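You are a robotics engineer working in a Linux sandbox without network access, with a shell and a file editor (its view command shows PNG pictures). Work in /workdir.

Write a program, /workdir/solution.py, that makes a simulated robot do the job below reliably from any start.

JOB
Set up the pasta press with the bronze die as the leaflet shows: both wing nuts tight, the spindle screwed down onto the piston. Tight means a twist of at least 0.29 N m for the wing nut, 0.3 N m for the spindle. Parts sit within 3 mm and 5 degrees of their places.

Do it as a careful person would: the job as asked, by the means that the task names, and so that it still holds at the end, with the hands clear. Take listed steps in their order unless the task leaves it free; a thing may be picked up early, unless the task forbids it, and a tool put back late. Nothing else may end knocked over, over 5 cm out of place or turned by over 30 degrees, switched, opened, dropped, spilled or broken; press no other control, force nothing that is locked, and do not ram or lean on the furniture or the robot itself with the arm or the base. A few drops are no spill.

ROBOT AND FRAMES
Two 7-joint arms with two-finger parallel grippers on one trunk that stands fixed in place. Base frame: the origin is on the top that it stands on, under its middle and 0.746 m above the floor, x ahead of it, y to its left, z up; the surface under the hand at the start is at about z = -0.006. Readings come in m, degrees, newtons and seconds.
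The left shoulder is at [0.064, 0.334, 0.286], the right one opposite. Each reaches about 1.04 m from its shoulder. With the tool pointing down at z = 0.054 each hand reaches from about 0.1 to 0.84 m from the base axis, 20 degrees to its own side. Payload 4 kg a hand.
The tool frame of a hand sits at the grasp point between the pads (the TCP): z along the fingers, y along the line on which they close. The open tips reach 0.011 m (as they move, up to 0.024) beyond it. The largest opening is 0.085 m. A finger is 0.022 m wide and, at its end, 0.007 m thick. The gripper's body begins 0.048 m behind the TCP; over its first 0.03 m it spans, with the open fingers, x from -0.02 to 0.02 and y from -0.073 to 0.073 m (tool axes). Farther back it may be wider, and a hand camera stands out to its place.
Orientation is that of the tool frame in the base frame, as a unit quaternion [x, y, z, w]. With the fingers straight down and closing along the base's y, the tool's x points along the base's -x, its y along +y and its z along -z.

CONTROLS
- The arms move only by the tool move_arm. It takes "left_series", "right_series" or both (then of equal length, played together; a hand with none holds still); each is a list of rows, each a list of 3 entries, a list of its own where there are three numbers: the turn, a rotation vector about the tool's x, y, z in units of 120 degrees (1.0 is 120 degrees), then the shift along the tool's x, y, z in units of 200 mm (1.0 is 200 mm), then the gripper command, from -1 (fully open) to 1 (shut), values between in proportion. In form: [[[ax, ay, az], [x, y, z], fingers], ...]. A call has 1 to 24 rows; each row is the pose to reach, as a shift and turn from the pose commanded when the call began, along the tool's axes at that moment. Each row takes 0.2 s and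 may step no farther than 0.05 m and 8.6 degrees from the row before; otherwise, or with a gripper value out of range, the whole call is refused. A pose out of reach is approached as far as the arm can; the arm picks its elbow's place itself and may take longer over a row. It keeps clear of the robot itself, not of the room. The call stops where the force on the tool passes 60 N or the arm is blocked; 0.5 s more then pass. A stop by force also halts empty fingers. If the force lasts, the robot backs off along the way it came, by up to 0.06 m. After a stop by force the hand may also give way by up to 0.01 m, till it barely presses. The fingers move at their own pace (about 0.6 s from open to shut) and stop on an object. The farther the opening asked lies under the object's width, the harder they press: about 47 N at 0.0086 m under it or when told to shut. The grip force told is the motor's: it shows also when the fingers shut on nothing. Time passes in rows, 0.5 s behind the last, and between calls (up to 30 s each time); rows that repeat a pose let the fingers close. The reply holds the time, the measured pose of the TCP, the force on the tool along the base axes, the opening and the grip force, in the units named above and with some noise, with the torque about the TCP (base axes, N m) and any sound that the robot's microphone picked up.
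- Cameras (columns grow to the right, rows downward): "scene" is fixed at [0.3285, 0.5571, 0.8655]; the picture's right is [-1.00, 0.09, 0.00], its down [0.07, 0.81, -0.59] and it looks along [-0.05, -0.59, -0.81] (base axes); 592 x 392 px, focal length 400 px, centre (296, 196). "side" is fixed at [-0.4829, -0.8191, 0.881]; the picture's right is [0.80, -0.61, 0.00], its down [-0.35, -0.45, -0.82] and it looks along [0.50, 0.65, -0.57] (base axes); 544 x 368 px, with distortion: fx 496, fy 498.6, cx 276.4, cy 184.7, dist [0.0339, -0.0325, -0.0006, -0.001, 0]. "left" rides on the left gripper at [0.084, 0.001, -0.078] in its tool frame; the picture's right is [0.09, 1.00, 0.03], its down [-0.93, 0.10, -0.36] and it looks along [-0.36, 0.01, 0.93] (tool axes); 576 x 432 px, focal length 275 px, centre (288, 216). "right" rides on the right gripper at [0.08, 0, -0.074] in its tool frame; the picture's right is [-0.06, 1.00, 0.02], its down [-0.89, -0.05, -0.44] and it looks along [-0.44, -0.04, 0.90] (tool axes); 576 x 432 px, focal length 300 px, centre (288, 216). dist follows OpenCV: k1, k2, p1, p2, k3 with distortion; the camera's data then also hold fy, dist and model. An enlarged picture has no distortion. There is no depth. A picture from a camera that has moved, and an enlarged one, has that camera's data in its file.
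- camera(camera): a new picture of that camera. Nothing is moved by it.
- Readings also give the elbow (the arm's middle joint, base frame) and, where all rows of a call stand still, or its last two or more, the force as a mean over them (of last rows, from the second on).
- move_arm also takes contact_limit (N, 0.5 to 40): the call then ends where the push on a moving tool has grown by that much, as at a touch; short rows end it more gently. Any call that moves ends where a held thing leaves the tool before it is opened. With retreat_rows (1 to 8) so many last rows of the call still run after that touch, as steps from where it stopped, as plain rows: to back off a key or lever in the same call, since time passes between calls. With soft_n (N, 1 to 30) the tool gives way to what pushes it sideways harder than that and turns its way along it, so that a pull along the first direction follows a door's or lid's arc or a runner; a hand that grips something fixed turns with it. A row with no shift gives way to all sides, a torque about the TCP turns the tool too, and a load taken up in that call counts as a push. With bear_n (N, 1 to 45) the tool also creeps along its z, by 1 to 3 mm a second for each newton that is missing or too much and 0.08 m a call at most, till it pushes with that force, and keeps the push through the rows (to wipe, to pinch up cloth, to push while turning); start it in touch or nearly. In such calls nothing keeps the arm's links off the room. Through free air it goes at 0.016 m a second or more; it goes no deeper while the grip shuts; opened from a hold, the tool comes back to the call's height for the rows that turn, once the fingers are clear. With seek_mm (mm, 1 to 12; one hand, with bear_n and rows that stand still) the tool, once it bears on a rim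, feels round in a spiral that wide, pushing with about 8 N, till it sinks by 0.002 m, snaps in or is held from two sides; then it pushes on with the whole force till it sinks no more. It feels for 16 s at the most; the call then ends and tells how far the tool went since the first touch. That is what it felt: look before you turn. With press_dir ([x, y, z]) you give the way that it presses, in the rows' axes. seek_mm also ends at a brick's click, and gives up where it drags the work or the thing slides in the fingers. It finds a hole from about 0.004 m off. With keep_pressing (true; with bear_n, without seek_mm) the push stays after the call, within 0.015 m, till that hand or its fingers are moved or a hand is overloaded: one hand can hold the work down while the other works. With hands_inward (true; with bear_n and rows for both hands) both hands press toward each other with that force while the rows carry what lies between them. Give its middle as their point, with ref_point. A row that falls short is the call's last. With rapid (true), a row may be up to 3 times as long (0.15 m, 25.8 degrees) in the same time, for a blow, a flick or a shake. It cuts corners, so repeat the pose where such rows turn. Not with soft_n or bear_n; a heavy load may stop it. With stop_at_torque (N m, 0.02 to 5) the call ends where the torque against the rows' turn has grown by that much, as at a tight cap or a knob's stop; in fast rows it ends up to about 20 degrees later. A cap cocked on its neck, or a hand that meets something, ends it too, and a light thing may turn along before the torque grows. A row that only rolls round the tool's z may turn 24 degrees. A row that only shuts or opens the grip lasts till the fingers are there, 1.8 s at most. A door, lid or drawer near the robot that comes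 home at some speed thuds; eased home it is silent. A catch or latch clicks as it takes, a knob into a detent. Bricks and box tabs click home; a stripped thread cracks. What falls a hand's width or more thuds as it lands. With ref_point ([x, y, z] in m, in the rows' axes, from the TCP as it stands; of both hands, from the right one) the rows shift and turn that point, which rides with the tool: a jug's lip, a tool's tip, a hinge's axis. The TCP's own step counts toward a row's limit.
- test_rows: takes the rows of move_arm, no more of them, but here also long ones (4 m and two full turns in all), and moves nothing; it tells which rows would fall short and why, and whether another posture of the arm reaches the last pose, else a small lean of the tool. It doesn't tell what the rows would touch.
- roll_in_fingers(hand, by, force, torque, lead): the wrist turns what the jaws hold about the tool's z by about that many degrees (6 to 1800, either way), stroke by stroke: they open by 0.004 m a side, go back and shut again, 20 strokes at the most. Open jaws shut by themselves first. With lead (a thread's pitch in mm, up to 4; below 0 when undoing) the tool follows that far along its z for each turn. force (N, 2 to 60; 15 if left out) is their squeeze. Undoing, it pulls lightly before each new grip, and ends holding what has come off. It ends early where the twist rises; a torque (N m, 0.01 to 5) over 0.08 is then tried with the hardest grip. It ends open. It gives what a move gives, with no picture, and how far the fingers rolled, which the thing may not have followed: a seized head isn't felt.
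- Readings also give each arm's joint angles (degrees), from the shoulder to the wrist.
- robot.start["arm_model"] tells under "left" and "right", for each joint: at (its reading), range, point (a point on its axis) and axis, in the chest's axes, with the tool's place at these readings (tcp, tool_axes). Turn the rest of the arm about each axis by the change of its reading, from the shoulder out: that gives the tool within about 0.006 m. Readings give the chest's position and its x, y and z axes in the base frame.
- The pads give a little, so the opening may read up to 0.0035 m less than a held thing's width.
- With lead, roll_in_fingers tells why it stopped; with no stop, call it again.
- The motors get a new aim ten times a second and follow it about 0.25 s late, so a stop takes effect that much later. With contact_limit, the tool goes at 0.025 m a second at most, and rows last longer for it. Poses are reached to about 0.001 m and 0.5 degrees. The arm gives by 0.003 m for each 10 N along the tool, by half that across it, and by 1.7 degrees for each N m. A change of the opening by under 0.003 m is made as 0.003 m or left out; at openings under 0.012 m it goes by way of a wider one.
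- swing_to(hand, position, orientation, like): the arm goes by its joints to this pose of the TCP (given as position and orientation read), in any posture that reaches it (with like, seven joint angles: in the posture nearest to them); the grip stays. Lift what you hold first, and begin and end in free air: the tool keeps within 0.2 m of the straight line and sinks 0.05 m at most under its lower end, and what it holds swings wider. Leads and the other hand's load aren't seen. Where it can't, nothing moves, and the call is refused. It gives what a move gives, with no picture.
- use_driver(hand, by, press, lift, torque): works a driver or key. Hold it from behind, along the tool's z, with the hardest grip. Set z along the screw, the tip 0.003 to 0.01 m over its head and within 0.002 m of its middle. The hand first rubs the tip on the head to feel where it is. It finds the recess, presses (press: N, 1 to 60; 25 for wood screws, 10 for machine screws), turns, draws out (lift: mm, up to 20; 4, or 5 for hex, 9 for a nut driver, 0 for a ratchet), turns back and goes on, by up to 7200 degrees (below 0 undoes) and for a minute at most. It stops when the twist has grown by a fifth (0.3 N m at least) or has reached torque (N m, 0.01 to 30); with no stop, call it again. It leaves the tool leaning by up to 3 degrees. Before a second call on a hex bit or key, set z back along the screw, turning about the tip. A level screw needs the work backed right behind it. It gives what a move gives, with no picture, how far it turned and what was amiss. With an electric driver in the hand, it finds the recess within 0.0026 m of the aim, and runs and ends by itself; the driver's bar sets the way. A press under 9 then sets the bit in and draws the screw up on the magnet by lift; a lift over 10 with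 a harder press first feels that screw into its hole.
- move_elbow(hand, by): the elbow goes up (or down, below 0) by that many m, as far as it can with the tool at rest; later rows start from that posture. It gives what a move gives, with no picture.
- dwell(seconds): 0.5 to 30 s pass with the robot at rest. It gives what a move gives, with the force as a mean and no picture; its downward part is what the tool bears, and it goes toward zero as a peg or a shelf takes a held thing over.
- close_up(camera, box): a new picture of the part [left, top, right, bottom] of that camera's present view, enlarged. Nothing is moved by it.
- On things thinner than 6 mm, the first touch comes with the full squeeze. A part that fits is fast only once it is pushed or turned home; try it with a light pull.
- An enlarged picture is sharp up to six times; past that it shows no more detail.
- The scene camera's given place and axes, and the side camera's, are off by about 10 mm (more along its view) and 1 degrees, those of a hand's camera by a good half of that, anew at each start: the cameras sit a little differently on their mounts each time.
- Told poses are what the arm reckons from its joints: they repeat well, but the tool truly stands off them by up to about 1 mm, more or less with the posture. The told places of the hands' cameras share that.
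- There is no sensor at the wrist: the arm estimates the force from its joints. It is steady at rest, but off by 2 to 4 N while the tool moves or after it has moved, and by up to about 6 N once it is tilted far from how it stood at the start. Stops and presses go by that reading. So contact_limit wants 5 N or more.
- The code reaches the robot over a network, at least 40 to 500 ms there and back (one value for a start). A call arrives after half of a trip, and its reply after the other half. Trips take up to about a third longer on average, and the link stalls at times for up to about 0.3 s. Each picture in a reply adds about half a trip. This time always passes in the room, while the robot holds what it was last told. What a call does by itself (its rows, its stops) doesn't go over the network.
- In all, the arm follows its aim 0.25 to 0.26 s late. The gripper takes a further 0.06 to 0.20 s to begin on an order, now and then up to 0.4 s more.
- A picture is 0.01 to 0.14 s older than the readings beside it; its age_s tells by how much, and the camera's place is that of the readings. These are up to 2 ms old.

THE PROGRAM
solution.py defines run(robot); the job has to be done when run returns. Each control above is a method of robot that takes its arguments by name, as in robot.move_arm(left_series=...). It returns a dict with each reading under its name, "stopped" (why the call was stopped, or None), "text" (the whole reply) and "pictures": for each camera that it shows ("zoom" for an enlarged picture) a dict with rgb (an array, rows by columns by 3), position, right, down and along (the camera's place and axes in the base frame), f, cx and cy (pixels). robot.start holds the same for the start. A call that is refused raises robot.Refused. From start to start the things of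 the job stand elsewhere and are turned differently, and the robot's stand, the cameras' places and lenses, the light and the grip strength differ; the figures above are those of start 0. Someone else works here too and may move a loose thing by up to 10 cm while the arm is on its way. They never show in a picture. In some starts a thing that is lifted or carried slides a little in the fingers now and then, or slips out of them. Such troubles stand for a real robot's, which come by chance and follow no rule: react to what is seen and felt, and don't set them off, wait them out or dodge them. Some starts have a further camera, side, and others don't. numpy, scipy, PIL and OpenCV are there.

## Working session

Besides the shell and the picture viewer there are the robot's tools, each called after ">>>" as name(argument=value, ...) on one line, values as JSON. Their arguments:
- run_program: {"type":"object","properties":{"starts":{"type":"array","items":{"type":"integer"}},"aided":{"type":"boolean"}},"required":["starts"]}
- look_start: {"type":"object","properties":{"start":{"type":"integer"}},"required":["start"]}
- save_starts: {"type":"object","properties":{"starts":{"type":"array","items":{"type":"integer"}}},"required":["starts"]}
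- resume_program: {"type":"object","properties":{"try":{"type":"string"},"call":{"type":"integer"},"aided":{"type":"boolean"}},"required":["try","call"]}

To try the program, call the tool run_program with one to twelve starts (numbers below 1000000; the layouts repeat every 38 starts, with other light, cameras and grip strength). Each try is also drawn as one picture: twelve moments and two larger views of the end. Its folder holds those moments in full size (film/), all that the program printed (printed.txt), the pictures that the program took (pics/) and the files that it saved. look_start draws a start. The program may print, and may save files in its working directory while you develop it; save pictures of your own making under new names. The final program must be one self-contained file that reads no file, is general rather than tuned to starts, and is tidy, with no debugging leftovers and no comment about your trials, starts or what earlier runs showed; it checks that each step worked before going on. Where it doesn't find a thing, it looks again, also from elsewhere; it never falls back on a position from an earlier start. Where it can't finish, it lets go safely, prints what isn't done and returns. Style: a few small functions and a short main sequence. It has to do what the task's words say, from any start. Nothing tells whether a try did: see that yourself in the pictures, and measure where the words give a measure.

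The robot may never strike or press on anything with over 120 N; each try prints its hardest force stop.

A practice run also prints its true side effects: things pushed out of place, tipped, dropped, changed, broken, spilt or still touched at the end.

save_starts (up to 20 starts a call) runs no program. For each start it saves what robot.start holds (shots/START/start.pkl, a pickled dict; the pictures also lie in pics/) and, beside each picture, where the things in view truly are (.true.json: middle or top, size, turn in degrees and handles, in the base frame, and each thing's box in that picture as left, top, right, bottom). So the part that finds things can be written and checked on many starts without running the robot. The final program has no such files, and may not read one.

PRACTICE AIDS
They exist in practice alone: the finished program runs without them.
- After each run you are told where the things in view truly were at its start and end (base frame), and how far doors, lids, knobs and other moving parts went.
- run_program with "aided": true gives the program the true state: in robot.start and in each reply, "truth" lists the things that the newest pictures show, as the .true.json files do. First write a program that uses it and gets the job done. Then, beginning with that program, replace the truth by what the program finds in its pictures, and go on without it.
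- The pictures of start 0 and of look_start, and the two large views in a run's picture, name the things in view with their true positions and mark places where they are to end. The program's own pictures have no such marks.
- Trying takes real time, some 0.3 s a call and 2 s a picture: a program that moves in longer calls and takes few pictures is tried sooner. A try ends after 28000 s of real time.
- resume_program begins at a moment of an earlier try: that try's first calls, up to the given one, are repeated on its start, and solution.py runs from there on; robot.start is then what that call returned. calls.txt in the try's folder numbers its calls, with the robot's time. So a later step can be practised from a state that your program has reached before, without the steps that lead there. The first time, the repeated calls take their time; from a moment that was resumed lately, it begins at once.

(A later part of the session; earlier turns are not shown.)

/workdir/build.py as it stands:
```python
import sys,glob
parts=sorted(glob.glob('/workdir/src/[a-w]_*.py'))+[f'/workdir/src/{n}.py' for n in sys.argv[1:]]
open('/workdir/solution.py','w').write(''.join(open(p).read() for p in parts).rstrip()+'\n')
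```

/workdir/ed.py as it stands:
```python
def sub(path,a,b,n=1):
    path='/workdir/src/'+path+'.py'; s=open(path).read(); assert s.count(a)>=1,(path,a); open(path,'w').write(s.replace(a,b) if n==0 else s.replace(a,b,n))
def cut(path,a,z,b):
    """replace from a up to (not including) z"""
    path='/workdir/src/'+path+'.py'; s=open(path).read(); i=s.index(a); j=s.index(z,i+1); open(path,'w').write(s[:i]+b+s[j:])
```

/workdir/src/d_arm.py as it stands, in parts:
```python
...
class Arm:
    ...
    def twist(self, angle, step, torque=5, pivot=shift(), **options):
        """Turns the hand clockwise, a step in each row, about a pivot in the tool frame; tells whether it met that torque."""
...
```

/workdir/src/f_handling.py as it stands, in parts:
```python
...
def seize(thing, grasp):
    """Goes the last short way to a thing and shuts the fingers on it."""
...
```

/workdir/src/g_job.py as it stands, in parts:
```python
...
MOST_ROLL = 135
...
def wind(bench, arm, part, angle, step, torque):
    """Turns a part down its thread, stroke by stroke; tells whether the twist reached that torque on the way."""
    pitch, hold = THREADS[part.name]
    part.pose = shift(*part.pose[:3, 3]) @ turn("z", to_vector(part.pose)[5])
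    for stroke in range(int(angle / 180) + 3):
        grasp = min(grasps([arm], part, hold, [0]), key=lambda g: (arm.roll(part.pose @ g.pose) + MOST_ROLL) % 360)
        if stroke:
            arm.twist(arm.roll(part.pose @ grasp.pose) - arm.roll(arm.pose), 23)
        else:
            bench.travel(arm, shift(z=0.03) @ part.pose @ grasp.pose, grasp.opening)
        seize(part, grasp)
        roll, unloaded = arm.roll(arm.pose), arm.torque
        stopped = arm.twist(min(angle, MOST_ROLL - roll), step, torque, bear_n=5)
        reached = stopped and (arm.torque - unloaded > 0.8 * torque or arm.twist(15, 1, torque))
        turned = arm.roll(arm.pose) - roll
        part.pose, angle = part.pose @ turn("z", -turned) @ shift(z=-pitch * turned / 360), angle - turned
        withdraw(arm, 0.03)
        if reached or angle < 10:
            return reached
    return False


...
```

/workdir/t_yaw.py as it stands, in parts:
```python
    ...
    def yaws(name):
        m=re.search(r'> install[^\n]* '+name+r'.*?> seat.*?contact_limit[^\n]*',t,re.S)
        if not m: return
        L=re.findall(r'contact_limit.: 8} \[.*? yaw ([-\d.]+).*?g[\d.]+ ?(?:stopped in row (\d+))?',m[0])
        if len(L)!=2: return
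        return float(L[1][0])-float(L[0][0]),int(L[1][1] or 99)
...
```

```bash
cd /workdir && f=runs/075_start71/printed.txt; sed -n '1174,1197p;1220,1224p;1267,1282p;1305,1309p;1620,1626p' $f | grep -v SHORT | sed "s/stopped in row//; s/the torque against.*//" | cut -c1-210
```

```text
> wind c643 t1017 r1191   wing nut[564.9 -50.4 138.4 yaw -67.8 tilt 0.0] 720 2 0.80000
   c648 t1028 r {'contact_limit': 8} [565.1 -50.7 166.2 yaw 112.3 tilt 179.9] F[-1.6, 0.5, 1.7] T[-0.18, -0.26, -0.03] w28.8 g0.0  
   c650 t1034 r {'stop_at_torque': 0.8, 'bear_n': 5} [565.0 -50.7 166.3 yaw 74.6 tilt 179.8] F[-3.2, -0.4, 4.8] T[-0.17, -0.11, 0.11] w16.6 g25.4  
   c651 t1038 r {'stop_at_torque': 0.8, 'bear_n': 5} [565.1 -50.8 166.1 yaw 36.8 tilt 180.0] F[-3.7, 0.8, 5.1] T[-0.39, -0.23, 0.14] w16.6 g24.9  
   c652 t1042 r {'stop_at_torque': 0.8, 'bear_n': 5} [565.2 -50.8 166.0 yaw 1.3 tilt 179.7] F[-3.3, -0.5, 3.6] T[-0.17, -0.23, 0.17] w16.6 g25.4  
   c653 t1046 r {'stop_at_torque': 0.8, 'bear_n': 5} [565.2 -50.9 165.7 yaw -34.3 tilt 179.7] F[-2.8, -1.2, 4.2] T[-0.28, 0.18, 0.13] w16.6 g25.4  
   c654 t1050 r {'stop_at_torque': 0.8, 'bear_n': 5} [565.1 -50.9 165.7 yaw -70.4 tilt 179.7] F[-3.7, -2.2, 4.2] T[-0.19, 0.04, 0.19] w16.6 g24.9  
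   c655 t1055 r {'stop_at_torque': 0.79, 'bear_n': 5} [565.0 -50.8 165.5 yaw -106.0 tilt 179.9] F[-4.1, -1.8, 4.6] T[-0.1, -0.14, 0.08] w16.6 g25.0  
   c658 t1061 r {'stop_at_torque': 5.0} [565.3 -50.9 192.6 yaw 73.9 tilt 179.6] F[-0.5, 1.6, 0.7] T[-0.13, -0.02, 0.05] w25.3 g0.2  
   c659 t1064 r {'contact_limit': 8} [565.2 -50.2 165.3 yaw 74.0 tilt 179.8] F[-0.6, 0.6, 0.4] T[-0.12, -0.07, 0.08] w25.3 g0.1  
   c661 t1069 r {'stop_at_torque': 0.8, 'bear_n': 5} [565.6 -50.3 165.4 yaw 36.5 tilt 179.8] F[-1.1, -0.6, 3.1] T[-0.09, -0.08, 0.13] w16.6 g29.2  
   c662 t1073 r {'stop_at_torque': 0.8, 'bear_n': 5} [565.9 -50.8 164.4 yaw 1.3 tilt 179.7] F[-1.6, 0.3, 3.8] T[-0.29, -0.25, 0.26] w16.6 g28.5  
   c663 t1079 r {'stop_at_torque': 0.8, 'bear_n': 5} [565.5 -50.9 164.2 yaw -33.8 tilt 179.7] F[-1.3, 0.1, 5.9] T[-0.42, -0.29, 0.65] w17.6 g30.0  
   c664 t1081 r {'stop_at_torque': 0.44000000000000006, 'bear_n': 5} [565.2 -50.7 164.2 yaw -42.2 tilt 179.8] F[-0.4, 1.2, 1.4] T[-0.17, -0.09, 0.55] w17.6 g29.2  5 (right hand): the torque grew by the amount a
   c665 t1088 r {'stop_at_torque': 0.8} [565.1 -50.6 163.9 yaw -55.9 tilt 179.7] F[0.3, 1.2, 0.9] T[-0.21, -0.09, 0.91] w18.2 g29.6  
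   c668 t1094 r {'stop_at_torque': 5.0} [565.3 -51.0 193.7 yaw 124.1 tilt 179.7] F[-0.6, 1.5, -0.3] T[-0.29, 0.06, 0.15] w27.2 g0.1  
   c669 t1097 r {'contact_limit': 8} [564.8 -51.1 165.2 yaw 123.9 tilt 179.7] F[-0.6, 0.7, 0.0] T[-0.08, -0.16, 0.12] w27.2 g0.0  
   c671 t1102 r {'stop_at_torque': 0.8, 'bear_n': 5} [564.5 -50.4 165.0 yaw 115.2 tilt 179.6] F[-1.1, 1.4, 2.0] T[-0.07, -0.21, 1.06] w19.2 g29.6  7 (right hand): the torque grew by the amount asked; the comman
   c672 t1107 r {'stop_at_torque': 0.8} [564.5 -50.2 164.9 yaw 101.2 tilt 179.5] F[-0.5, 1.0, 0.4] T[-0.16, -0.43, 1.58] w22.1 g29.5  
   c675 t1111 r {'stop_at_torque': 5.0} [564.6 -51.2 194.7 yaw 99.7 tilt 179.5] F[-0.7, 1.2, 1.1] T[-0.17, -0.03, 0.05] w34.9 g0.0  
   c676 t1113 r {'contact_limit': 8} [565.1 -50.5 165.3 yaw 99.7 tilt 179.8] F[0.1, 0.9, 1.1] T[-0.04, 0.18, 0.14] w34.9 g0.1  
Trouble: the fingers missed the wing nut
> recover c677 t1115 r1355 
> wind c690 t1131 r1372   wing nut[564.8 -50.3 137.4 yaw -40.8 tilt 0.0] 720 2 0.80000
   c695 t1141 r {'contact_limit': 8} [564.7 -49.9 166.1 yaw 138.9 tilt 180.0] F[0.1, 1.2, 0.6] T[-0.16, 0.08, 0.12] w29.1 g0.0  
   c697 t1146 r {'stop_at_torque': 0.8, 'bear_n': 5} [565.1 -50.7 165.4 yaw 109.3 tilt 179.8] F[-0.8, 1.5, -0.2] T[-0.33, -0.16, 0.39] w17.3 g28.7  17 (right hand): the torque grew by the amount asked; the comm
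   c698 t1148 r {'stop_at_torque': 0.8} [565.1 -50.7 165.4 yaw 108.2 tilt 179.8] F[-0.2, 1.5, 1.9] T[-0.37, -0.15, 0.66] w17.3 g28.9  4 (right hand): the torque grew by the amount asked; the commanded pose is  
< wind True
> wind c721 t1181 r1434   wing nut[452.8 -43.0 137.9 yaw 34.2 tilt 0.0] 720 2 0.80000
   c726 t1194 r {'contact_limit': 8} [452.6 -43.4 165.7 yaw 34.3 tilt 179.9] F[-0.2, 1.1, 1.2] T[-0.25, -0.14, 0.18] w28.8 g0.1  
   c728 t1200 r {'stop_at_torque': 0.8, 'bear_n': 5} [453.3 -43.2 164.9 yaw 1.1 tilt 179.8] F[-1.7, 0.0, 5.7] T[-0.26, -0.11, 0.46] w17.3 g25.0  
   c729 t1204 r {'stop_at_torque': 0.7600000000000002, 'bear_n': 5} [453.3 -43.3 164.7 yaw -32.6 tilt 179.8] F[-2.2, 0.8, 5.2] T[-0.35, -0.23, 0.62] w17.3 g25.6  
   c730 t1208 r {'stop_at_torque': 0.6000000000000002, 'bear_n': 5} [453.2 -43.4 164.6 yaw -66.6 tilt 179.8] F[-2.4, 0.1, 5.9] T[-0.38, -0.28, 0.55] w17.6 g25.9  
   c731 t1213 r {'stop_at_torque': 0.6700000000000002, 'bear_n': 5} [453.1 -43.1 164.1 yaw -98.6 tilt 179.8] F[-1.8, 1.0, 4.7] T[-0.59, -0.19, 0.86] w17.9 g26.7  
   c734 t1220 r {'stop_at_torque': 5.0} [453.3 -43.2 191.9 yaw 81.2 tilt 179.6] F[-0.8, 0.7, 1.0] T[-0.13, -0.19, 0.11] w26.2 g0.0  
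   c735 t1222 r {'contact_limit': 8} [452.5 -43.3 164.5 yaw 81.1 tilt 180.0] F[-0.2, 1.1, 0.7] T[-0.14, 0.04, 0.19] w26.2 g0.0  
   c736 t1222 r {'contact_limit': 8} [452.7 -43.4 165.6 yaw 81.1 tilt 180.0] F[0.1, 1.2, 1.6] T[-0.16, 0.1, 0.14] w26.2 g0.1  
   c738 t1229 r {'stop_at_torque': 0.8, 'bear_n': 5} [453.0 -43.1 165.3 yaw 45.0 tilt 179.6] F[-0.2, 1.1, 6.2] T[-0.49, 0.0, 0.97] w17.9 g29.2  
   c739 t1236 r {'stop_at_torque': 0.6500000000000001, 'bear_n': 5} [452.8 -43.1 164.4 yaw 13.6 tilt 179.6] F[-0.3, 1.3, 2.6] T[-0.42, -0.02, 1.01] w19.5 g29.5  18 (right hand): the torque grew by the amount as
   c740 t1242 r {'stop_at_torque': 0.8} [452.8 -43.1 164.2 yaw -0.1 tilt 179.7] F[0.8, -0.1, 1.7] T[-0.19, 0.13, 1.64] w22.1 g29.5  
   c743 t1245 r {'stop_at_torque': 5.0} [453.0 -43.2 194.1 yaw -0.7 tilt 179.7] F[-0.9, 0.9, 0.2] T[-0.16, -0.05, 0.04] w34.6 g0.0  
   c744 t1247 r {'contact_limit': 8} [452.6 -43.2 165.2 yaw -1.1 tilt 179.8] F[-1.7, 1.0, 1.2] T[-0.18, -0.22, 0.22] w34.6 g0.1  
Trouble: the fingers missed the wing nut
> recover c745 t1249 r1572 
> wind c758 t1263 r1586   wing nut[452.8 -43.0 137.5 yaw -140.4 tilt 0.0] 720 2 0.80000
   c763 t1276 r {'contact_limit': 8} [452.6 -42.6 165.7 yaw 39.6 tilt 179.8] F[-0.3, 1.4, 1.1] T[-0.2, -0.1, 0.19] w29.4 g0.1  
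   c765 t1282 r {'stop_at_torque': 0.8, 'bear_n': 5} [452.7 -43.3 165.2 yaw 8.4 tilt 179.6] F[0.1, 0.6, 1.4] T[-0.19, -0.19, 0.5] w17.3 g27.9  18 (right hand): the torque grew by the amount asked; the commanded
   c766 t1284 r {'stop_at_torque': 0.8} [452.2 -43.7 165.0 yaw 6.2 tilt 179.5] F[-2.1, 1.2, 0.6] T[-0.1, -0.34, 0.85] w18.2 g29.7  7 (right hand): the torque grew by the amount asked; the commanded pose is  
< wind True
> wind c973 t1622 r2094   spindle[509.0 -46.3 138.9 yaw -67.5 tilt 0.0] 720 2 0.80000
   c978 t1634 r {'contact_limit': 8} [508.6 -46.2 233.7 yaw 112.6 tilt 180.0] F[-1.1, 1.0, 1.5] T[-0.21, -0.12, 0.1] w38.1 g0.1  
   c980 t1640 r {'stop_at_torque': 0.8, 'bear_n': 5} [509.1 -46.1 233.3 yaw 68.8 tilt 180.0] F[1.3, 2.3, 4.7] T[-0.22, -0.04, 0.06] w25.9 g27.9  
   c981 t1645 r {'stop_at_torque': 0.8, 'bear_n': 5} [509.0 -46.3 232.1 yaw 25.3 tilt 179.9] F[1.0, 2.2, 5.8] T[-0.39, 0.07, 0.36] w25.6 g26.6  
   c982 t1649 r {'stop_at_torque': 0.7600000000000001, 'bear_n': 5} [509.0 -46.4 231.9 yaw 3.4 tilt 179.9] F[0.5, 1.4, 3.5] T[-0.38, 0.0, 0.46] w25.9 g28.3  14 (right hand): the torque grew by the amount asked;
   c983 t1650 r {'stop_at_torque': 0.8} [509.0 -46.3 231.9 yaw 3.3 tilt 179.8] F[0.7, 1.3, 1.2] T[-0.32, 0.05, 0.52] w25.9 g27.7  3 (right hand): the torque grew by the amount asked; the commanded pose is  
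< wind True
```

```bash
cd /workdir && python3 - <<'E'
from ed import *
sub('g_job','''        seize(part, grasp)
        roll, unloaded = arm.roll(arm.pose), arm.torque
        stopped = arm.twist(min(angle, MOST_ROLL - roll), step, torque, bear_n=5)
        reached = stopped and (arm.torque - unloaded > 0.8 * torque or arm.twist(15, 1, torque))
''','''        unloaded = arm.torque
        seize(part, grasp)
        roll = arm.roll(arm.pose)
        stopped = arm.twist(min(angle, MOST_ROLL - roll), step, torque, bear_n=5)
        confirmed = stopped and (arm.torque - unloaded > 0.8 * torque or arm.twist(15, 1, torque))
        reached = confirmed or arm.torque - unloaded > torque
''')
E
cat src/b_shapes.py src/c_vision.py
```

```text
# ---------------------------------------------------------------- shapes

# A colour is a range of hues and a range of saturations.
BRASS, BRONZE, WOOD = (27, 65, 0.25, 1), (15, 62, 0.25, 1), (5, 35, 0.2, 1)
PAINT, GREY = (-55, 32, 0.17, 1), (-180, 180, 0, 0.2)


@dataclass(eq=False)
class Solid:
    """A profile of (radius, height) pairs swept round a rectangle with these half sides."""
    profile: list
    core: tuple = (0, 0)
    at: tuple = (0, 0, 0)
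    lean: float = 0
    colour: tuple = None
    hole: bool = False

    def __post_init__(self):
        self.radii, self.levels = np.transpose(self.profile).astype(float)
        self.frame = shift(*self.at) @ turn("y", self.lean)

    def distance(self, points):
        points = apply(inv(self.frame), points)
        x, y = abs(points[..., 0]) - self.core[0], abs(points[..., 1]) - self.core[1]
        z = points[..., 2]
        side = np.hypot(np.maximum(x, 0), np.maximum(y, 0)) + np.minimum(np.maximum(x, y), 0)
        side -= np.interp(z, self.levels, self.radii)
        ends = np.maximum(self.levels[0] - z, z - self.levels[-1])
        return np.where(ends < 0.1, side, np.inf) if self.hole else np.maximum(side, ends)

    def ring(self, radius, level):
        """Short strokes (pairs of points) round the solid at one level."""
        angles = (np.arange(129) + 0.5) * np.pi / 64
        circle = np.c_[np.cos(angles), np.sin(angles)]
        outline = radius * circle + self.core * np.sign(circle)
        arc = np.r_[0, np.cumsum(norm(np.diff(outline, axis=0), axis=1))]
        stops = np.linspace(0, arc[-1], 4 * int(1.2 * arc[-1] ** 0.5), endpoint=False)[:, None] + [0, 0.1]
        return np.dstack([*(np.interp(stops, arc, side) for side in outline.T), np.full(stops.shape, level)])

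    def rims(self):
        return apply(self.frame, np.vstack([self.ring(*corner) for corner in self.profile]))

    def edges(self, eye):
        """The rims, and the flanks that a round solid shows to the eye."""
        x, y, _ = apply(inv(self.frame), eye)
        strokes = [self.rims]
        for (radius, low), (_, high) in itertools.pairwise(self.profile):
            if self.hole or any(self.core) or high - low < 4 or np.hypot(x, y) <= radius:
                continue
            for angle in np.arctan2(y, x) + np.arccos(radius / np.hypot(x, y)) * np.array([1, -1]):
                heights = np.arange(low + 1.5, high - 1, 2.5)[:, None, None] + [[0], [0.1]]
                foot = radius * np.array([np.cos(angle), np.sin(angle), 0])
                strokes.append(apply(self.frame, foot + heights * [0, 0, 1]))
        return np.vstack(strokes)


class Ball(Solid):
    def distance(self, points):
        return norm(points - self.at, axis=-1) - self.radii[0]

    def edges(self, eye):
        facing = Rotation.align_vectors([eye - self.at], [[0, 0, 1]])[0]
        return apply(make_pose(self.at, facing), self.ring(*self.profile[0]))


class Plate(Solid):
    """A convex outline of (x, z) corners, as thick as the core is wide."""

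    def sides(self):
        return ConvexHull(self.profile).equations.T

    def distance(self, points):
        return np.maximum((points[..., ::2] @ self.sides[:2] + self.sides[2]).max(axis=-1), abs(points[..., 1]) - self.core[1])

    def rims(self):
        corners = np.arange(len(self.profile))
        stops = np.arange(0.1, len(corners), 0.2)[:, None] + [0, 0.01]
        x, z = (np.interp(stops, corners, side, period=len(corners)) for side in (self.radii, self.levels))
        return np.vstack([np.dstack([x, np.full(x.shape, s * self.core[1]), z]) for s in BOTH])


def box(half_x, half_y, low, high, corner=0.5, **options):
    return Solid([(corner, low), (corner, high)], (half_x - corner, half_y - corner), **options)


def rod(radius, *levels, **options):
    return Solid([(radius, level) for level in levels], **options)


DIE = [(24.2, 0), (25, 0.8), (25, 13.2), (24.2, 14)]
WING = [(7, 2), (14, 6), (20.4, 13.5), (20.4, 21.3), (15.2, 22.5), (7, 11.5)]
SHAPES = {
    "stand": [box(84, 48, 0, 7, 10), box(70, 38, 44, 56, 8, colour=PAINT),
              Solid([(21, 44), (21, 51), (25.5, 51), (25.5, 54.5), (26.6, 56)], hole=True),
              *(Solid([(4, 56), (4, 152), (3, 153.5)], at=(56 * s, 0, 0)) for s in BOTH),
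              *(rod(7, 7, 8, at=(72 * s, 36 * t, 0)) for s in BOTH for t in BOTH)],
    "bronze die": [Solid(DIE, colour=BRONZE)],
    "steel die": [Solid(DIE, colour=GREY)],
    "barrel": [Solid([(30, 0), (30, 12), (27, 15), (27, 70), (28, 71), (28, 76)], colour=BRASS),
               Solid([(23.4, 51), (23.4, 74.7), (24.7, 76)], hole=True), Solid([(26.8, 0), (25.5, 1.5), (25.5, 9)], hole=True)],
    "piston": [Solid([(22.3, 0), (23.3, 1), (23.3, 11), (22.3, 12)], colour=GREY), Solid([(7, 12), (7, 34.5), (5.5, 36)])],
    "yoke": [box(68, 22, 0, 12, 9, colour=PAINT), Solid([(15, 12), (15, 29), (14, 30)], colour=BRASS),
             rod(8, 0, 30, hole=True), *(rod(4.3, 0, 12, at=(56 * s, 0, 0), hole=True) for s in BOTH)],
    "wing nut": [Solid([(8.5, 0), (8.5, 11.2), (7.8, 12)], colour=BRONZE), rod(4.3, 0, 12, hole=True),
                 *(Plate(np.array(WING) * (s, 1), (0, 1.7), colour=BRONZE) for s in BOTH)],
    "spindle": [Solid([(5.5, 0), (7.5, 2), (7.5, 70)], colour=GREY),
                Solid([(11.7, 70), (13, 71.3), (13, 88.7), (11.7, 90)], colour=BRASS),
                rod(4.5, -37, 37, at=(0, 0, 80), lean=90),
                *(Ball([(7, 0)], at=(42 * s, 0, 80)) for s in BOTH)],
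    "block": [box(95, 32, 0, 34, 3, colour=WOOD)],
    "table": [box(900, 900, -50, 0)],
    "walls": [box(300, 900, 0, 900, at=(740, 0, 0)), box(900, 300, 0, 900, at=(0, 960, 0))],
    "flour bags": [box(100, 250, 0, 210, at=(380, -560, 0))],
    "trunk": [rod(54, 0, 35, 70), box(74, 27, 70, 107, 5),
              *(rod(50, *range(0, 700, 50), at=(60, 330 * s, 0)) for s in BOTH)],
    "leaflet": [box(141, 200, -2, 0, at=(66, 0, 125), lean=-62),
                box(33, 56, -10, 0, at=(21, -95, 40), lean=-62, colour=PAINT)],
}


@dataclass(eq=False)
class Thing:
    """A shape of some size at some pose."""
    name: str
    pose: np.ndarray = field(default_factory=shift)
    size: float = 1.0
    solids: list = None

    def __post_init__(self):
        self.solids = self.solids or SHAPES[self.name]

    @property
    def frame(self):
        """Takes the shape's millimetres to the base frame."""
        return self.pose @ np.diag([self.size * MM] * 3 + [1])

    @property
    def is_round(self):
        return not any(any(solid.core + solid.at) for solid in self.solids)

    def spot(self, x=0, y=0, z=0):
        return self.pose @ shift(*np.array([x, y, z]) * self.size * MM)

    def at(self, pose):
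        return replace(self, pose=pose)

    def points(self):
        return apply(self.frame, np.vstack([solid.rims[:, 0] for solid in self.solids]))

    def middle(self):
        points = self.points()
        return (points.min(axis=0) + points.max(axis=0)) / 2

    def distance(self, points):
        points = apply(inv(self.frame), points)
        body = np.min([solid.distance(points) for solid in self.solids if not solid.hole], axis=0)
        holes = [-solid.distance(points) for solid in self.solids if solid.hole]
        return np.max([body, *holes], axis=0) * self.size * MM

    def edges(self, eye, others=()):
        """The strokes along the edges that the eye can see past the thing itself and the others."""
        strokes = apply(self.frame, np.vstack([s.edges(apply(inv(self.frame), eye)) for s in self.solids]))
        lengths = np.geomspace(5e-4, min(0.15, 0.6 * norm(eye - strokes.mean(axis=(0, 1)))), 50)
        for thing in (self, *others):
            sight = eye - strokes[:, :1]
            rays = strokes[:, :1] + sight / norm(sight, axis=2, keepdims=True) * lengths[:, None]
            strokes = strokes[(thing.distance(rays) > -0.1 * MM).all(axis=1)]
        return strokes


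def gap(thing, others):
    """The least distance between a thing and any of the others."""
    points, least = thing.points(), 1.0
    for other in others:
        distance = other.distance(points).min()
        least = min(least, distance, thing.distance(other.points()).min() if distance < 0.04 else 1.0)
    return least


# ---------------------------------------------------------------- vision

FRAME = np.array([576, 432])

# How well a thing's edges must agree with the pictures for it to count as seen, and as surely seen.
SEEN, SURE = 0.55, 0.68
FEWEST_STROKES = 90
SMALL_SPINS, ALL_SPINS = (0, 9, -9), range(0, 180, 12)


def edge_field(image):
    """The edges of an image as complex numbers: twice their angle, with a strength of 0 to 1."""
    slope = (cv2.Sobel(image, -1, 1, 0) + 1j * cv2.Sobel(image, -1, 0, 1)) / 8
    edges = -(slope ** 2).mean(axis=2)
    return edges * (1 / (abs(edges) + (0.012 * (image.mean(axis=2) + 40)) ** 2))


def sample(image, pixels, outside=0.0):
    return cv2.remap(image, pixels.astype(np.float32), None, cv2.INTER_LINEAR, borderValue=[outside] * 3)


def has_colour(image, colour):
    hue, saturation, _ = cv2.split(cv2.cvtColor(image, cv2.COLOR_RGB2HSV))
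    hue = (hue + 180) % 360 - 180
    return (colour[0] <= hue) & (hue <= colour[1]) & (colour[2] <= saturation) & (saturation <= colour[3])


def directions(strokes):
    """The directions of strokes in their first two coordinates, as complex numbers."""
    along = (strokes[:, 1, :2] - strokes[:, 0, :2]) @ [1, 1j]
    return along / (abs(along) + 1e-12)


def told_pose(data):
    return make_pose(data["position"], Rotation.from_matrix(np.c_[data["right"], data["down"], data["along"]]))


class Picture:
    """A picture from a hand's camera."""

    def __init__(self, data, arm):
        self.arm, self.hand, self.told = arm, arm.hand, arm.offset @ told_pose(data)
        self.focal, self.centre = data["f"], np.array([data["cx"], data["cy"]]) - 0.5
        self.image = cv2.GaussianBlur(data["rgb"].astype(np.float32) + 1, (0, 0), 0.9)

    @property
    def camera(self):
        return self.told @ self.arm.camera_error

    def project(self, points):
        points = apply(inv(self.camera), points)
        return self.centre + self.focal * points[..., :2] / np.maximum(points[..., 2:], 0.01)

    def scenery(self):
        """The image without its colour cast, and with the fingers blanked out."""
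        image = self.image / np.median(self.image / self.image.mean(axis=2, keepdims=True), axis=(0, 1))
        for solid in self.hand.solids[-8:]:
            corners = self.project(apply(self.hand.frame, solid.rims[:, 0]))
            cv2.fillConvexPoly(image, cv2.convexHull(corners.astype(np.int32)), [np.nan] * 3)
        return image


class Map:
    """The pictures laid onto level planes, in which things are sought by their shape from above."""

    def __init__(self, pictures, middle, reach, cell):
        self.pictures, self.cell, self.floor = pictures, cell, middle[2, 3]
        self.corner = middle @ shift(*-np.array(reach))
        self.grid = apply(self.corner, np.dstack(np.meshgrid(*(np.arange(0, 2 * half, cell) for half in reach), 0)))
        self.layers = {}
        self.on_table = (cv2.blur(self.layer(0, GREY), [round(0.25 / cell)] * 2) > 0.4) & (self.grid[..., 0] > 0)

    def layer(self, level, colour):
        """The mean edges, or the mean share of a colour, so many double cells over the floor."""
        total, count = 0, 0
        for picture in self.pictures:
            image = sample(picture.scenery, picture.project(self.grid + [0, 0, 2 * level * self.cell]), np.nan)
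            edges = edge_field(image)
            seen = np.isfinite(edges)
            total = total + np.where(seen, has_colour(np.nan_to_num(image), colour) if colour else edges, 0)
            count = count + seen
        return (total / np.maximum(count, 1)).astype(np.float32 if colour else np.complex64)

    def gather(self, cells, points, colour=None):
        """For each point of a shape, what the layers hold there when the shape is put at each of the cells."""
        for x, y, z in np.rint(points / self.cell / [1, 1, 2]).astype(int):
            if (z, colour) not in self.layers:
                self.layers[z, colour] = self.layer(z, colour)
            yield self.layers[z, colour].take(cells + y * self.grid.shape[1] + x, mode="clip")

    def covered(self, things):
        mask = np.zeros(self.grid.shape[:2], np.uint8)
        for thing in things:
            corners = apply(inv(self.corner), thing.points())[:, :2] / self.cell
            cv2.fillConvexPoly(mask, cv2.convexHull(corners.astype(np.int32)), 1)
        return mask > 0

    def find(self, thing, poses, others=(), support=None):
        """Tries the poses all over the table or the support, clear of the others; gives the best score and the thing as found."""
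        free = np.flatnonzero((self.covered([support]) if support else self.on_table) & ~self.covered(others))
        best = 0.0, thing
        for face, yaws in poses:
            shape = thing.at(face)
            strokes = shape.edges(np.array([0, 0, 3.0]))
            strokes = strokes[np.ptp(strokes[..., 2], axis=1) < 0.9 * norm(np.ptp(strokes, axis=1), axis=1)]
            strokes = strokes[::len(strokes) // 150 + 1]
            patches = colour_patches(shape)
            for yaw in yaws:
                spin = turn("z", yaw)
                cells, shares = free, np.ones(len(free))
                for colour, points in patches.items():
                    shares = shares * (sum(self.gather(cells, apply(spin, points), colour)) / len(points)) ** (1 / len(patches))
                    cells, shares = cells[shares > 0.4], shares[shares > 0.4]
                turned = apply(spin, strokes)
                wanted = directions(turned).conj().astype(np.complex64) ** 2
                scores = shares ** 0.5 * sum(map(np.multiply, self.gather(cells, turned[:, 0]), wanted)).real / len(turned)
                if scores.max(initial=0) > best[0]:
                    row, column = divmod(cells[scores.argmax()], self.grid.shape[1])
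                    best = scores.max(), thing.at(self.corner @ shift(column * self.cell, row * self.cell) @ spin @ face)
        return best


def colour_patches(thing):
    """For each colour of a thing, a dozen points that show it from above."""
    low, high = thing.points().min(axis=0), thing.points().max(axis=0)
    places = np.random.default_rng(0).uniform(low, high, (500, 1, 3)) * [1, 1, 0]
    columns = places + np.linspace(high[2], low[2], 60)[:, None] * [0, 0, 1]
    inside = thing.distance(columns) < -MM
    tops = columns[np.arange(len(columns)), inside.argmax(axis=1)][inside.any(axis=1)]
    patches = {}
    for colour in (BRASS, BRONZE, PAINT, WOOD, GREY):
        within = [s.distance(apply(inv(thing.frame), tops)) < 0 for s in thing.solids if s.colour == colour]
        if np.any(within):
            patches[colour] = tops[np.any(within, axis=0)][:12]
    return patches


class Outline:
    """The edges of a thing that one picture should show."""

    def __init__(self, thing, picture, others):
        strokes = thing.edges(picture.camera[:3, 3], [picture.hand, *others])
        strokes = strokes[(abs(picture.project(strokes[:, 0]) - FRAME / 2) < FRAME / 2 - 4).all(axis=1)]
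        self.thing, self.picture, self.strokes = thing, picture, apply(inv(thing.frame), strokes)
        self.zoom = picture.focal / apart(thing.pose, picture.camera)
        self.along = directions(picture.project(strokes))
        self.across = np.c_[self.along.imag, -self.along.real]

    def pixels(self):
        return self.picture.project(apply(self.thing.frame, self.strokes[:, 0]))

    def support(self, slides, blur=0.7):
        """How well the picture's edges run along each stroke (columns) for each slide of it (rows)."""
        edges = edge_field(self.picture.image)
        edges = cv2.GaussianBlur(np.dstack([edges.real, edges.imag]), (0, 0), blur)
        return (sample(edges, self.pixels() + slides * self.zoom) @ [1, 1j] * self.along.conj() ** 2).real

    def agreement(self):
        return self.support(np.linspace(-0.6, 0.6, 7)[:, None, None] * MM * self.across).max(axis=0).mean()

    def rough_misses(self, slack):
        """The misses across the edges, and their weights, from the best slide of the whole outline."""
        slides = np.array(list(itertools.product(np.linspace(-slack, slack, 31), repeat=2)))
        best = slides[self.support(slides[:, None], max(0.7, slack * self.zoom / 25)).sum(axis=1).argmax()]
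        return self.across @ best * self.zoom, np.ones(len(self.across))

    def fine_misses(self, spread):
        """The misses across the edges, and their weights, from the sharp changes near each stroke."""
        spread = max(spread * self.zoom, 0.7)
        steps = np.arange(-int(6 * spread) - 4, int(6 * spread) + 5) / 2
        cuts = sample(self.picture.image, self.pixels()[:, None] + self.across[:, None] * steps[:, None])
        change = norm(cuts[:, 2:] - cuts[:, :-2], axis=2) / (cuts.mean(axis=(1, 2))[:, None] + 40)
        before, peak, after = change[:, :-2], change[:, 1:-1], change[:, 2:]
        places = steps[2:-2] + 0.25 * np.clip((after - before) / np.maximum(2 * peak - before - after, 1e-6), -1, 1)
        weights = ((peak >= before) & (peak > after)) * peak ** 3 / (peak ** 2 + 0.036 ** 2)
        weights = weights * np.exp(-0.5 * (places / spread) ** 2)
        total = weights.sum(axis=1) + 1e-9
        return (weights * places).sum(axis=1) / total, total / (total + 0.03)


def fit(thing, pictures, freedom, slack, others=(), pivot=None):
    """Moves a thing onto its edges in the pictures and tells how well they agree, from 0 to 1.

    freedom: how far it may shift (3) and turn (3) in the pivot's axes, how much its size may change,
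    and how far the camera may shift (3) and turn (3) on its mount. slack: how far off it may be.
    """
    freedom = np.r_[freedom, np.zeros(13 - len(freedom))]
    free, arm = np.flatnonzero(freedom), pictures[0].arm
    pose, size, camera_error = thing.pose, thing.size, arm.camera_error
    pivot = shift(*pose[:3, 3]) if pivot is None else pivot

    def adopt(values):
        change = np.zeros(13)
        change[free] = values * freedom[free]
        thing.pose, thing.size = pivot @ from_vector(change[:6]) @ inv(pivot) @ pose, size + change[6]
        arm.camera_error = camera_error @ from_vector(change[7:])
        return np.concatenate([(o.pixels() * o.across).sum(axis=1) for o in outlines])

    values, unit = np.zeros(len(free)), np.eye(len(free))
    for spreads in ([0], [1.5, 1.5, 1, 1, 0.7, 0.7], [0.5] * 4 + [0.3] * 6):
        outlines = [o for o in (Outline(thing, p, others) for p in pictures) if len(o.strokes) > FEWEST_STROKES]
        if not outlines:
            return 0.0
        for spread in np.array(spreads) * MM:
            misses, weights = np.hstack([o.fine_misses(spread) if spread else o.rough_misses(slack) for o in outlines])
            noise = np.concatenate([np.full(len(o.strokes), 2 * np.hypot(o.zoom * (spread or MM), 0.7)) for o in outlines])
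            weights = np.sqrt(weights) / noise
            here = adopt(values)
            slopes = np.transpose([(adopt(values + 1e-3 * axis) - here) / 1e-3 * weights for axis in unit])
            values += np.linalg.lstsq(np.r_[slopes, unit], np.r_[misses * weights, -values], rcond=None)[0]
            adopt(values)
    return float(np.mean([o.agreement() for o in outlines]))


def recognise(thing, pictures, freedom, slack, pivot, others=(), spins=SMALL_SPINS):
    """Notes the exact pose of a thing that is about where it should be, if perhaps spun; gives the agreement, or 0."""
    if thing.is_round and tilt(inv(pivot) @ thing.pose) < 20:
        spins, freedom = [0], freedom[:5]
    start, best = thing.pose, SEEN
    for spin, nod in itertools.product(spins, (0, 5, -5) if freedom[4] > 1 else [0]):
        guess = thing.at(pivot @ turn("y", nod) @ inv(pivot) @ start @ turn("z", spin))
        if (agreement := fit(guess, pictures, freedom, slack, others, pivot)) > best + 0.02:
            thing.pose, best = guess.pose, agreement
    return best if best > SEEN else 0.0
```

```bash
cd /workdir && cat src/e_bench.py
```

```text
# ---------------------------------------------------------------- the bench

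HALF_ROUND, ALL_ROUND = range(0, 180, 4), range(0, 360, 6)

# The area before the robot in which the stand is sought, and the inward sways and the nods of the hands in the search.
SEARCH_MIDDLE, SEARCH_REACH = shift(0.42, 0, -0.006), (0.37, 0.48)
GLANCES = [(0, 0), (0, 17), (0, 34), (20, 25), (20, 0)]

# The distances, yaws and pitches from which each camera looks at the stand.
STAND_VIEWS = [(0.45, 0, 20), (0.32, 0, 30), (0.34, 20, -20), (0.27, 60, 0),
               (0.34, 135, -20), (0.3, 150, 20), (0.27, 195, 0), (0.27, 260, 0)]

# The places round the stand, on one half of the table, at which a camera looks, with its yaws and pitches.
TABLE_VIEWS = [(-0.12, 0.1, 0, 25), (0.1, 0.1, 0, 10), (0.12, 0.33, 30, 15), (-0.08, 0.33, 40, 30)]

# The tilts at which a thing may rest, each with the turns that are worth trying.
FACES = {
    "stand": {0: HALF_ROUND},
    "leaflet": {0: range(-24, 25, 2)},
    "block": {0: HALF_ROUND},
    "barrel": {0: [0]},
    "yoke": {0: HALF_ROUND},
    "bronze die": {0: [0]},
    "spindle": {0: HALF_ROUND, 86: ALL_ROUND},
    "piston": {0: [0]},
    "steel die": {0: [0]},
    "wing nut": {0: HALF_ROUND},
}

# The further tilts at which it may come to rest after a fall.
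FALLEN = {"barrel": [92], "yoke": [90, 112], "wing nut": [90, 121], "spindle": [180]}

# The level of the flat top on which another thing may lie.
TOPS = {"block": 34, "stand": 56, "barrel": 76, "yoke": 12}


def is_lying(thing):
    return 45 < tilt(thing.pose) < 135


def resting_tilts(thing):
    return [*FACES[thing.name], *FALLEN.get(thing.name, [])]


def resting(thing, angle):
    """The pose of a thing that lies on the ground at that tilt."""
    points = thing.at(turn("x", angle)).points()
    return shift(y=-points[:, 1].mean(), z=-points[:, 2].min()) @ turn("x", angle) if angle else shift()


def faces(thing, fallen=False):
    """The poses in which a thing may rest, with their turns."""
    more = itertools.product(FALLEN.get(thing.name, []) if fallen else [], np.reshape(ALL_ROUND, (6, -1)))
    return [(resting(thing, angle), yaws) for angle, yaws in [*FACES[thing.name].items(), *more]]


def find_sized(plan_view, name, sizes, others=()):
    """The best score and find of a thing whose size is not known."""
    things = [Thing(name, size=size) for size in sizes]
    return max((plan_view.find(thing, faces(thing), others) for thing in things), key=lambda find: find[0])


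def lack_of_room(bodies, obstacles, passage, descent):
    """How much room the bodies lack, summed over a passage; endless if they would touch something."""
    total = 0.0
    for count, pose in enumerate(passage + descent):
        room = min(gap(body.at(pose @ body.pose), obstacles) for body in bodies)
        if room < 0.5 * MM:
            return np.inf
        total += max(0.02 - room, 0) if count < len(passage) else 0
    return total


class Bench:
    """The working arms, and what they have seen of the things on the table.

    next_arms may make the next grasp: all, unless one of them has just failed to get through.
    """

    def __init__(self, robot):
        self.arms = self.next_arms = left, right = [Arm(robot, "left"), Arm(robot, "right")]
        left.partner, right.partner = right, left
        self.stand = Thing("stand")
        self.fixed, self.built, self.loose, self.last_sought = [], [], [], None

    @property
    def table(self):
        """The frame of the table and the room: the stand is bolted square to them."""
        return self.stand.pose @ turn("z", -90)

    def others(self, thing=None):
        return [other for other in self.fixed + self.built + self.loose if other is not thing]

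    def arms_for(self, point):
        """Both arms, first the one that reaches the point with more ease."""
        return sorted(self.arms, key=lambda arm: abs(norm((point - arm.shoulder)[:2]) - 0.35))

    def obstacles(self, thing=None):
        return [*(Thing(name, self.table) for name in ("table", "walls", "flour bags")), Thing("trunk"), *self.others(thing)]

    def park(self, arm):
        if arm.walls and apart(arm.pose, arm.rest) > 0.02:
            self.fly(arm, arm.rest)
            arm.swing(arm.rest)

    def clear_ways(self, arm, goal, bodies):
        """The ways to a goal that have ample room, lowest first; then the tighter ones."""
        obstacles, tight = [*self.obstacles(), arm.partner.hand], []
        for rise, passage, descent in arm.ways(goal):
            risk = lack_of_room(bodies, obstacles, passage, descent) if all(map(arm.reaches, passage[2:-2])) else np.inf
            if risk == 0:
                yield rise, passage + descent
            elif risk < np.inf:
                tight.append((risk, rise, passage + descent))
        yield from (way[1:] for way in sorted(tight, key=lambda way: way[0]))

    def fly(self, arm, goal, opening=FULLY_OPEN):
        """Takes the hand to the goal; empty fingers go to that opening once they are up."""
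        bodies = [hand_shape(arm.opening), arm.load] if arm.load else [hand_shape(opening)]
        for rise, onward in self.clear_ways(arm, goal, bodies):
            if arm.can_follow(rise + onward):
                if arm.load or arm.grip == opening:
                    return arm.go(rise + onward)
                arm.go(rise)
                arm.set_grip(opening)
                return arm.go(onward)
        self.unwind(arm)
        raise Trouble(f"the {arm.side} arm finds no clear way")

    def unwind(self, arm):
        """Lifts the hand into free air, and from there brings the arm back into its usual posture."""
        arm.run(line(arm.pose, shift(z=HIGH - arm.pose[2, 3]) @ arm.pose), contact_limit=20)
        if arm.pose[2, 3] > HIGH - 0.1:
            arm.swing(arm.rest)

    def travel(self, arm, goal, opening=FULLY_OPEN):
        self.park(arm.partner)
        self.fly(arm, goal, opening)

    def can_follow(self, arm, *stops):
        self.park(arm.partner)
        return arm.can_follow(arm.arc(arm.pose, *stops))

    def view(self, arms, target, distance, yaw, pitch, width=None):
        """A picture of the target, from as near to the wished direction as one of the arms can get."""
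        changes = sorted(itertools.product(range(-180, 180, 20), range(-30, 31, 10)), key=norm)
        for arm, (more_yaw, more_pitch) in itertools.product(arms, changes):
            pose = arm.viewpoint(target, distance, yaw + more_yaw, pitch + more_pitch)
            obstacles = [*self.obstacles(), arm.partner.resting_hand]
            if arm.reaches(pose) and gap(arm.hand.at(pose), obstacles) > 0.03 and self.can_follow(arm, pose):
                self.travel(arm, pose)
                return arm.look(target, width)
        raise Trouble("there is no way to look")

    def spot_stand(self):
        """Finds the stand roughly; till then the walls are not known, so the arms stay where they are."""
        pictures = []
        for sway, nod in GLANCES:
            pictures += [arm.glance(sway, nod) for arm in self.arms]
            _, guess = find_sized(Map(pictures, SEARCH_MIDDLE, SEARCH_REACH, 0.003), "stand", np.arange(0.94, 1.07, 0.03))
            for picture in pictures:
                self.stand = guess.at(guess.pose)
                if fit(self.stand, [picture], [0.02, 0.02, 0, 0, 0, 5, 0.03], 0.018) > SURE:
                    return self.orient_stand(pictures)
        raise Trouble("the stand was not found")

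    def orient_stand(self, pictures):
        """Tells the stand's back from its front: there leans the leaflet, and it never faces the robot."""
        def score(pose):
            self.stand.pose = pose
            return self.find_leaflet(self.table_map(pictures))[0] if self.table[0, 0] > -0.5 else -1

        self.stand.pose = max([self.stand.pose, self.stand.pose @ turn("z", 180)], key=score)
        self.fixed = [self.stand]

    def settle_arms(self):
        """Brings the arms to their rests. An arm that stands close beside a wall stays there."""
        for arm in self.arms:
            arm.settle(Thing("walls", self.table), self.stand)
        self.arms = self.next_arms = [arm for arm in self.arms if arm.has_elbow_room] or self.arms

    def calibrate(self):
        """Measures the stand, which also gives the parts' size, and calibrates the cameras on it."""
        for arm, size_freedom in zip(self.arms, (0.03, 0)):
            pictures = [self.view([arm], self.stand.spot(z=85)[:3, 3], *view, 0.26) for view in STAND_VIEWS]
            seen = self.stand.at(self.stand.pose)
            for slack in (0.018, 0.008, 0.004):
                agreement = fit(seen, pictures, [0.02, 0.02, 0.01, 0, 0, 5, size_freedom] + [0.005] * 3 + [0.6] * 3, slack)
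            if agreement < SURE:
                raise Trouble("the stand was not measured")
            if size_freedom:
                self.stand.pose, self.stand.size = seen.pose, seen.size
            correction = shift(*(self.stand.pose - seen.pose)[:3, 3])
            arm.offset, arm.last_aim = correction @ arm.offset, correction @ arm.last_aim

    def table_map(self, pictures):
        return Map(pictures, self.table, (0.36, 0.6), 0.002)

    def survey(self):
        """A new map of the whole table, each half seen by the arm on that side."""
        return self.table_map([self.view(self.arms[::side], apply(self.table, [x, y * side, 0]), 0.48, yaw, pitch)
                               for side in (-1, 1) for x, y, yaw, pitch in TABLE_VIEWS])

    def find_leaflet(self, table):
        foreground = Thing("foreground", self.table, solids=[box(400, 900, 0, 1, at=(-290, 0, 0))])
        return find_sized(table, "leaflet", np.arange(0.93, 1.18, 0.03), [foreground])

    def take_stock(self):
        """Finds the things round the stand."""
        table = self.survey()
        self.fixed = [self.stand, self.find_leaflet(table)[1]]
        for name in ("block", "barrel", "yoke", "bronze die", "spindle", "piston", "steel die"):
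            thing = Thing(name, size=self.stand.size)
            self.loose.append(table.find(thing, faces(thing), self.others())[1])

    def named(self, name):
        return [thing for thing in self.loose if thing.name == name]

    def close_views(self, point, reach):
        """A map of the table round a point."""
        middle = np.r_[point[:2], self.stand.pose[2, 3]]
        pictures = [self.view(self.arms_for(point), middle + [0, 0, 0.02], 0.35, yaw, pitch, 2.7 * reach)
                    for yaw, pitch in [(10, 30), (150, 10)]]
        return Map(pictures, shift(*middle), (reach, reach), reach / 110)

    def refit(self, thing, pictures, lean, slack=0.005, rise=0.003, spins=SMALL_SPINS):
        """Tells whether a thing is about where it should be; if so, notes its exact pose."""
        pivot, freedom = shift(*thing.middle()), [0.004, 0.004, rise, lean, lean, 6]
        if is_lying(thing):
            heading = np.degrees(np.arctan2(thing.pose[0, 2], -thing.pose[1, 2]))
            slope = lean + 0.7 if len(pictures) > 1 else 0
            pivot, freedom = pivot @ turn("zx", heading, 90), [0.004, rise, 0.004, slope, 6, 4]
        return recognise(thing, pictures, freedom, slack, pivot, self.others(thing), spins)

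    def refit_along(self, thing, pictures, rises):
        """Tells whether a thing is where it should be, if perhaps higher or lower; if so, notes its exact pose."""
        start, sightings = thing.pose, [(0, thing.pose)]
        for rise in rises:
            thing.pose = shift(z=rise) @ start
            sightings.append((self.refit(thing, pictures, 3), thing.pose))
        agreement, thing.pose = max(sightings, key=lambda sighting: sighting[0])
        return agreement > 0

    def guesses(self, near, thing, supports):
        """The best find in a map for each way in which a thing may lie on the table or on one of the supports."""
        for face, yaws in faces(thing, fallen=True):
            yield near.find(thing, [(face, yaws)], self.others(thing))
            for support in supports:
                top = support.spot(z=TOPS[support.name])[2, 3]
                higher = [other for other in self.others(thing) if other.pose[2, 3] > top - 3 * MM]
                yield near.find(thing, [(shift(z=top - near.floor) @ face, yaws)], higher, support)

    def find_in(self, near, thing, supports=()):
        """Seeks a thing in a map from close by; if it is there, notes its pose."""
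        finds = self.guesses(near, thing, [*self.named("block"), *supports])
        best = 0, thing.pose
        for score, found in sorted(finds, key=lambda find: -find[0]):
            if score > max(best[0], 0.15):
                thing.pose = found.pose
                agreement = (self.refit(thing, near.pictures, 0, 0.003, 0.001)
                             or 0.8 * self.refit(thing, [near.pictures[-1].arm.sight(thing)], 0, 0.003, 0.001))
                best = max(best, (score * agreement ** 2, thing.pose), key=lambda sighting: sighting[0])
        thing.pose = best[1]
        return best[0] > 0

    def locate(self, thing):
        """Finds a thing near where it was last seen, or else anywhere on the table, the block or the press."""
        near = self.close_views(thing.middle(), 0.17)
        if self.find_in(near, thing) or self.refit(thing, near.pictures, 3):
            return
        table, ruled_out = self.survey(), []
        for _ in range(4):
            _, guess = table.find(thing, faces(thing, fallen=True), self.others(thing) + ruled_out)
            if self.find_in(self.close_views(guess.middle(), 0.12), thing):
                return
            ruled_out.append(Thing("ruled out", shift(*guess.middle()), solids=[rod(80, 0, 1)]))
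        if any(self.find_in(self.close_views(block.middle(), 0.14), thing) for block in self.named("block")):
            return
        near = self.close_views(self.stand.middle(), 0.15)
        supports = [part for part in [self.stand, *self.built] if part.name in TOPS]
        if not (self.find_in(near, thing, supports) or self.refit_along(thing, near.pictures, np.arange(-0.048, 0, 0.008))):
            raise Trouble(f"the {thing.name} was not found")

    def find_nuts(self):
        block, = self.named("block")
        near = self.close_views(block.middle(), 0.12)
        for _ in BOTH:
            nut = Thing("wing nut", block.pose, block.size)
            if not self.find_in(near, nut):
                self.locate(nut)
            self.loose.append(nut)
```

```bash
cd /workdir && python3 build.py && python3 -m py_compile solution.py && wc solution.py && awk 'length>130' solution.py | wc -l && python3 - <<'E'
import ast,re,collections
s=open('/workdir/solution.py').read()
t=ast.parse(s)
names=set()
for n in ast.walk(t):
    if isinstance(n,(ast.FunctionDef,ast.ClassDef)): names.add(n.name)
for n in t.body:
    if isinstance(n,ast.Assign):
        for x in ast.walk(n.targets[0]):
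            if isinstance(x,ast.Name): names.add(x.id)
    if isinstance(n,(ast.Import,ast.ImportFrom)):
        for a in n.names: names.add(a.asname or a.name)
c=collections.Counter(re.findall(r'\w+',s))
print('unused',[n for n in names if c[n]<2])
print('longest',sorted([(n.end_lineno-n.lineno+1,n.name) for n in ast.walk(t) if isinstance(n,ast.FunctionDef)])[-5:])
E
tail -12 solution.py; grep -n "open(\|pickle\|print(" solution.py; python3 -m pyflakes solution.py 2>&1 | head; cp -r src /tmp/src_bak_076
```

```text
 1583  8885 72113 solution.py
0
unused []
longest [(17, 'take'), (21, 'seat'), (22, 'wind'), (23, 'find'), (32, 'fit')]
            withdraw(arm)
        bench.park(arm)


def run(robot):
    bench = Bench(robot)
    steps = list(STEPS)
    while steps and attempt(robot, bench, *steps[0][1:]):
        steps.pop(0)
    attempt(robot, bench, recover)
    attempt(robot, bench, stand_clear)
    print("Not done: " + "; ".join(step[0] for step in steps) if steps else "The press is set up.")
1564:            print("Trouble:", trouble)
1583:    print("Not done: " + "; ".join(step[0] for step in steps) if steps else "The press is set up.")
python3.13: No module named pyflakes
```

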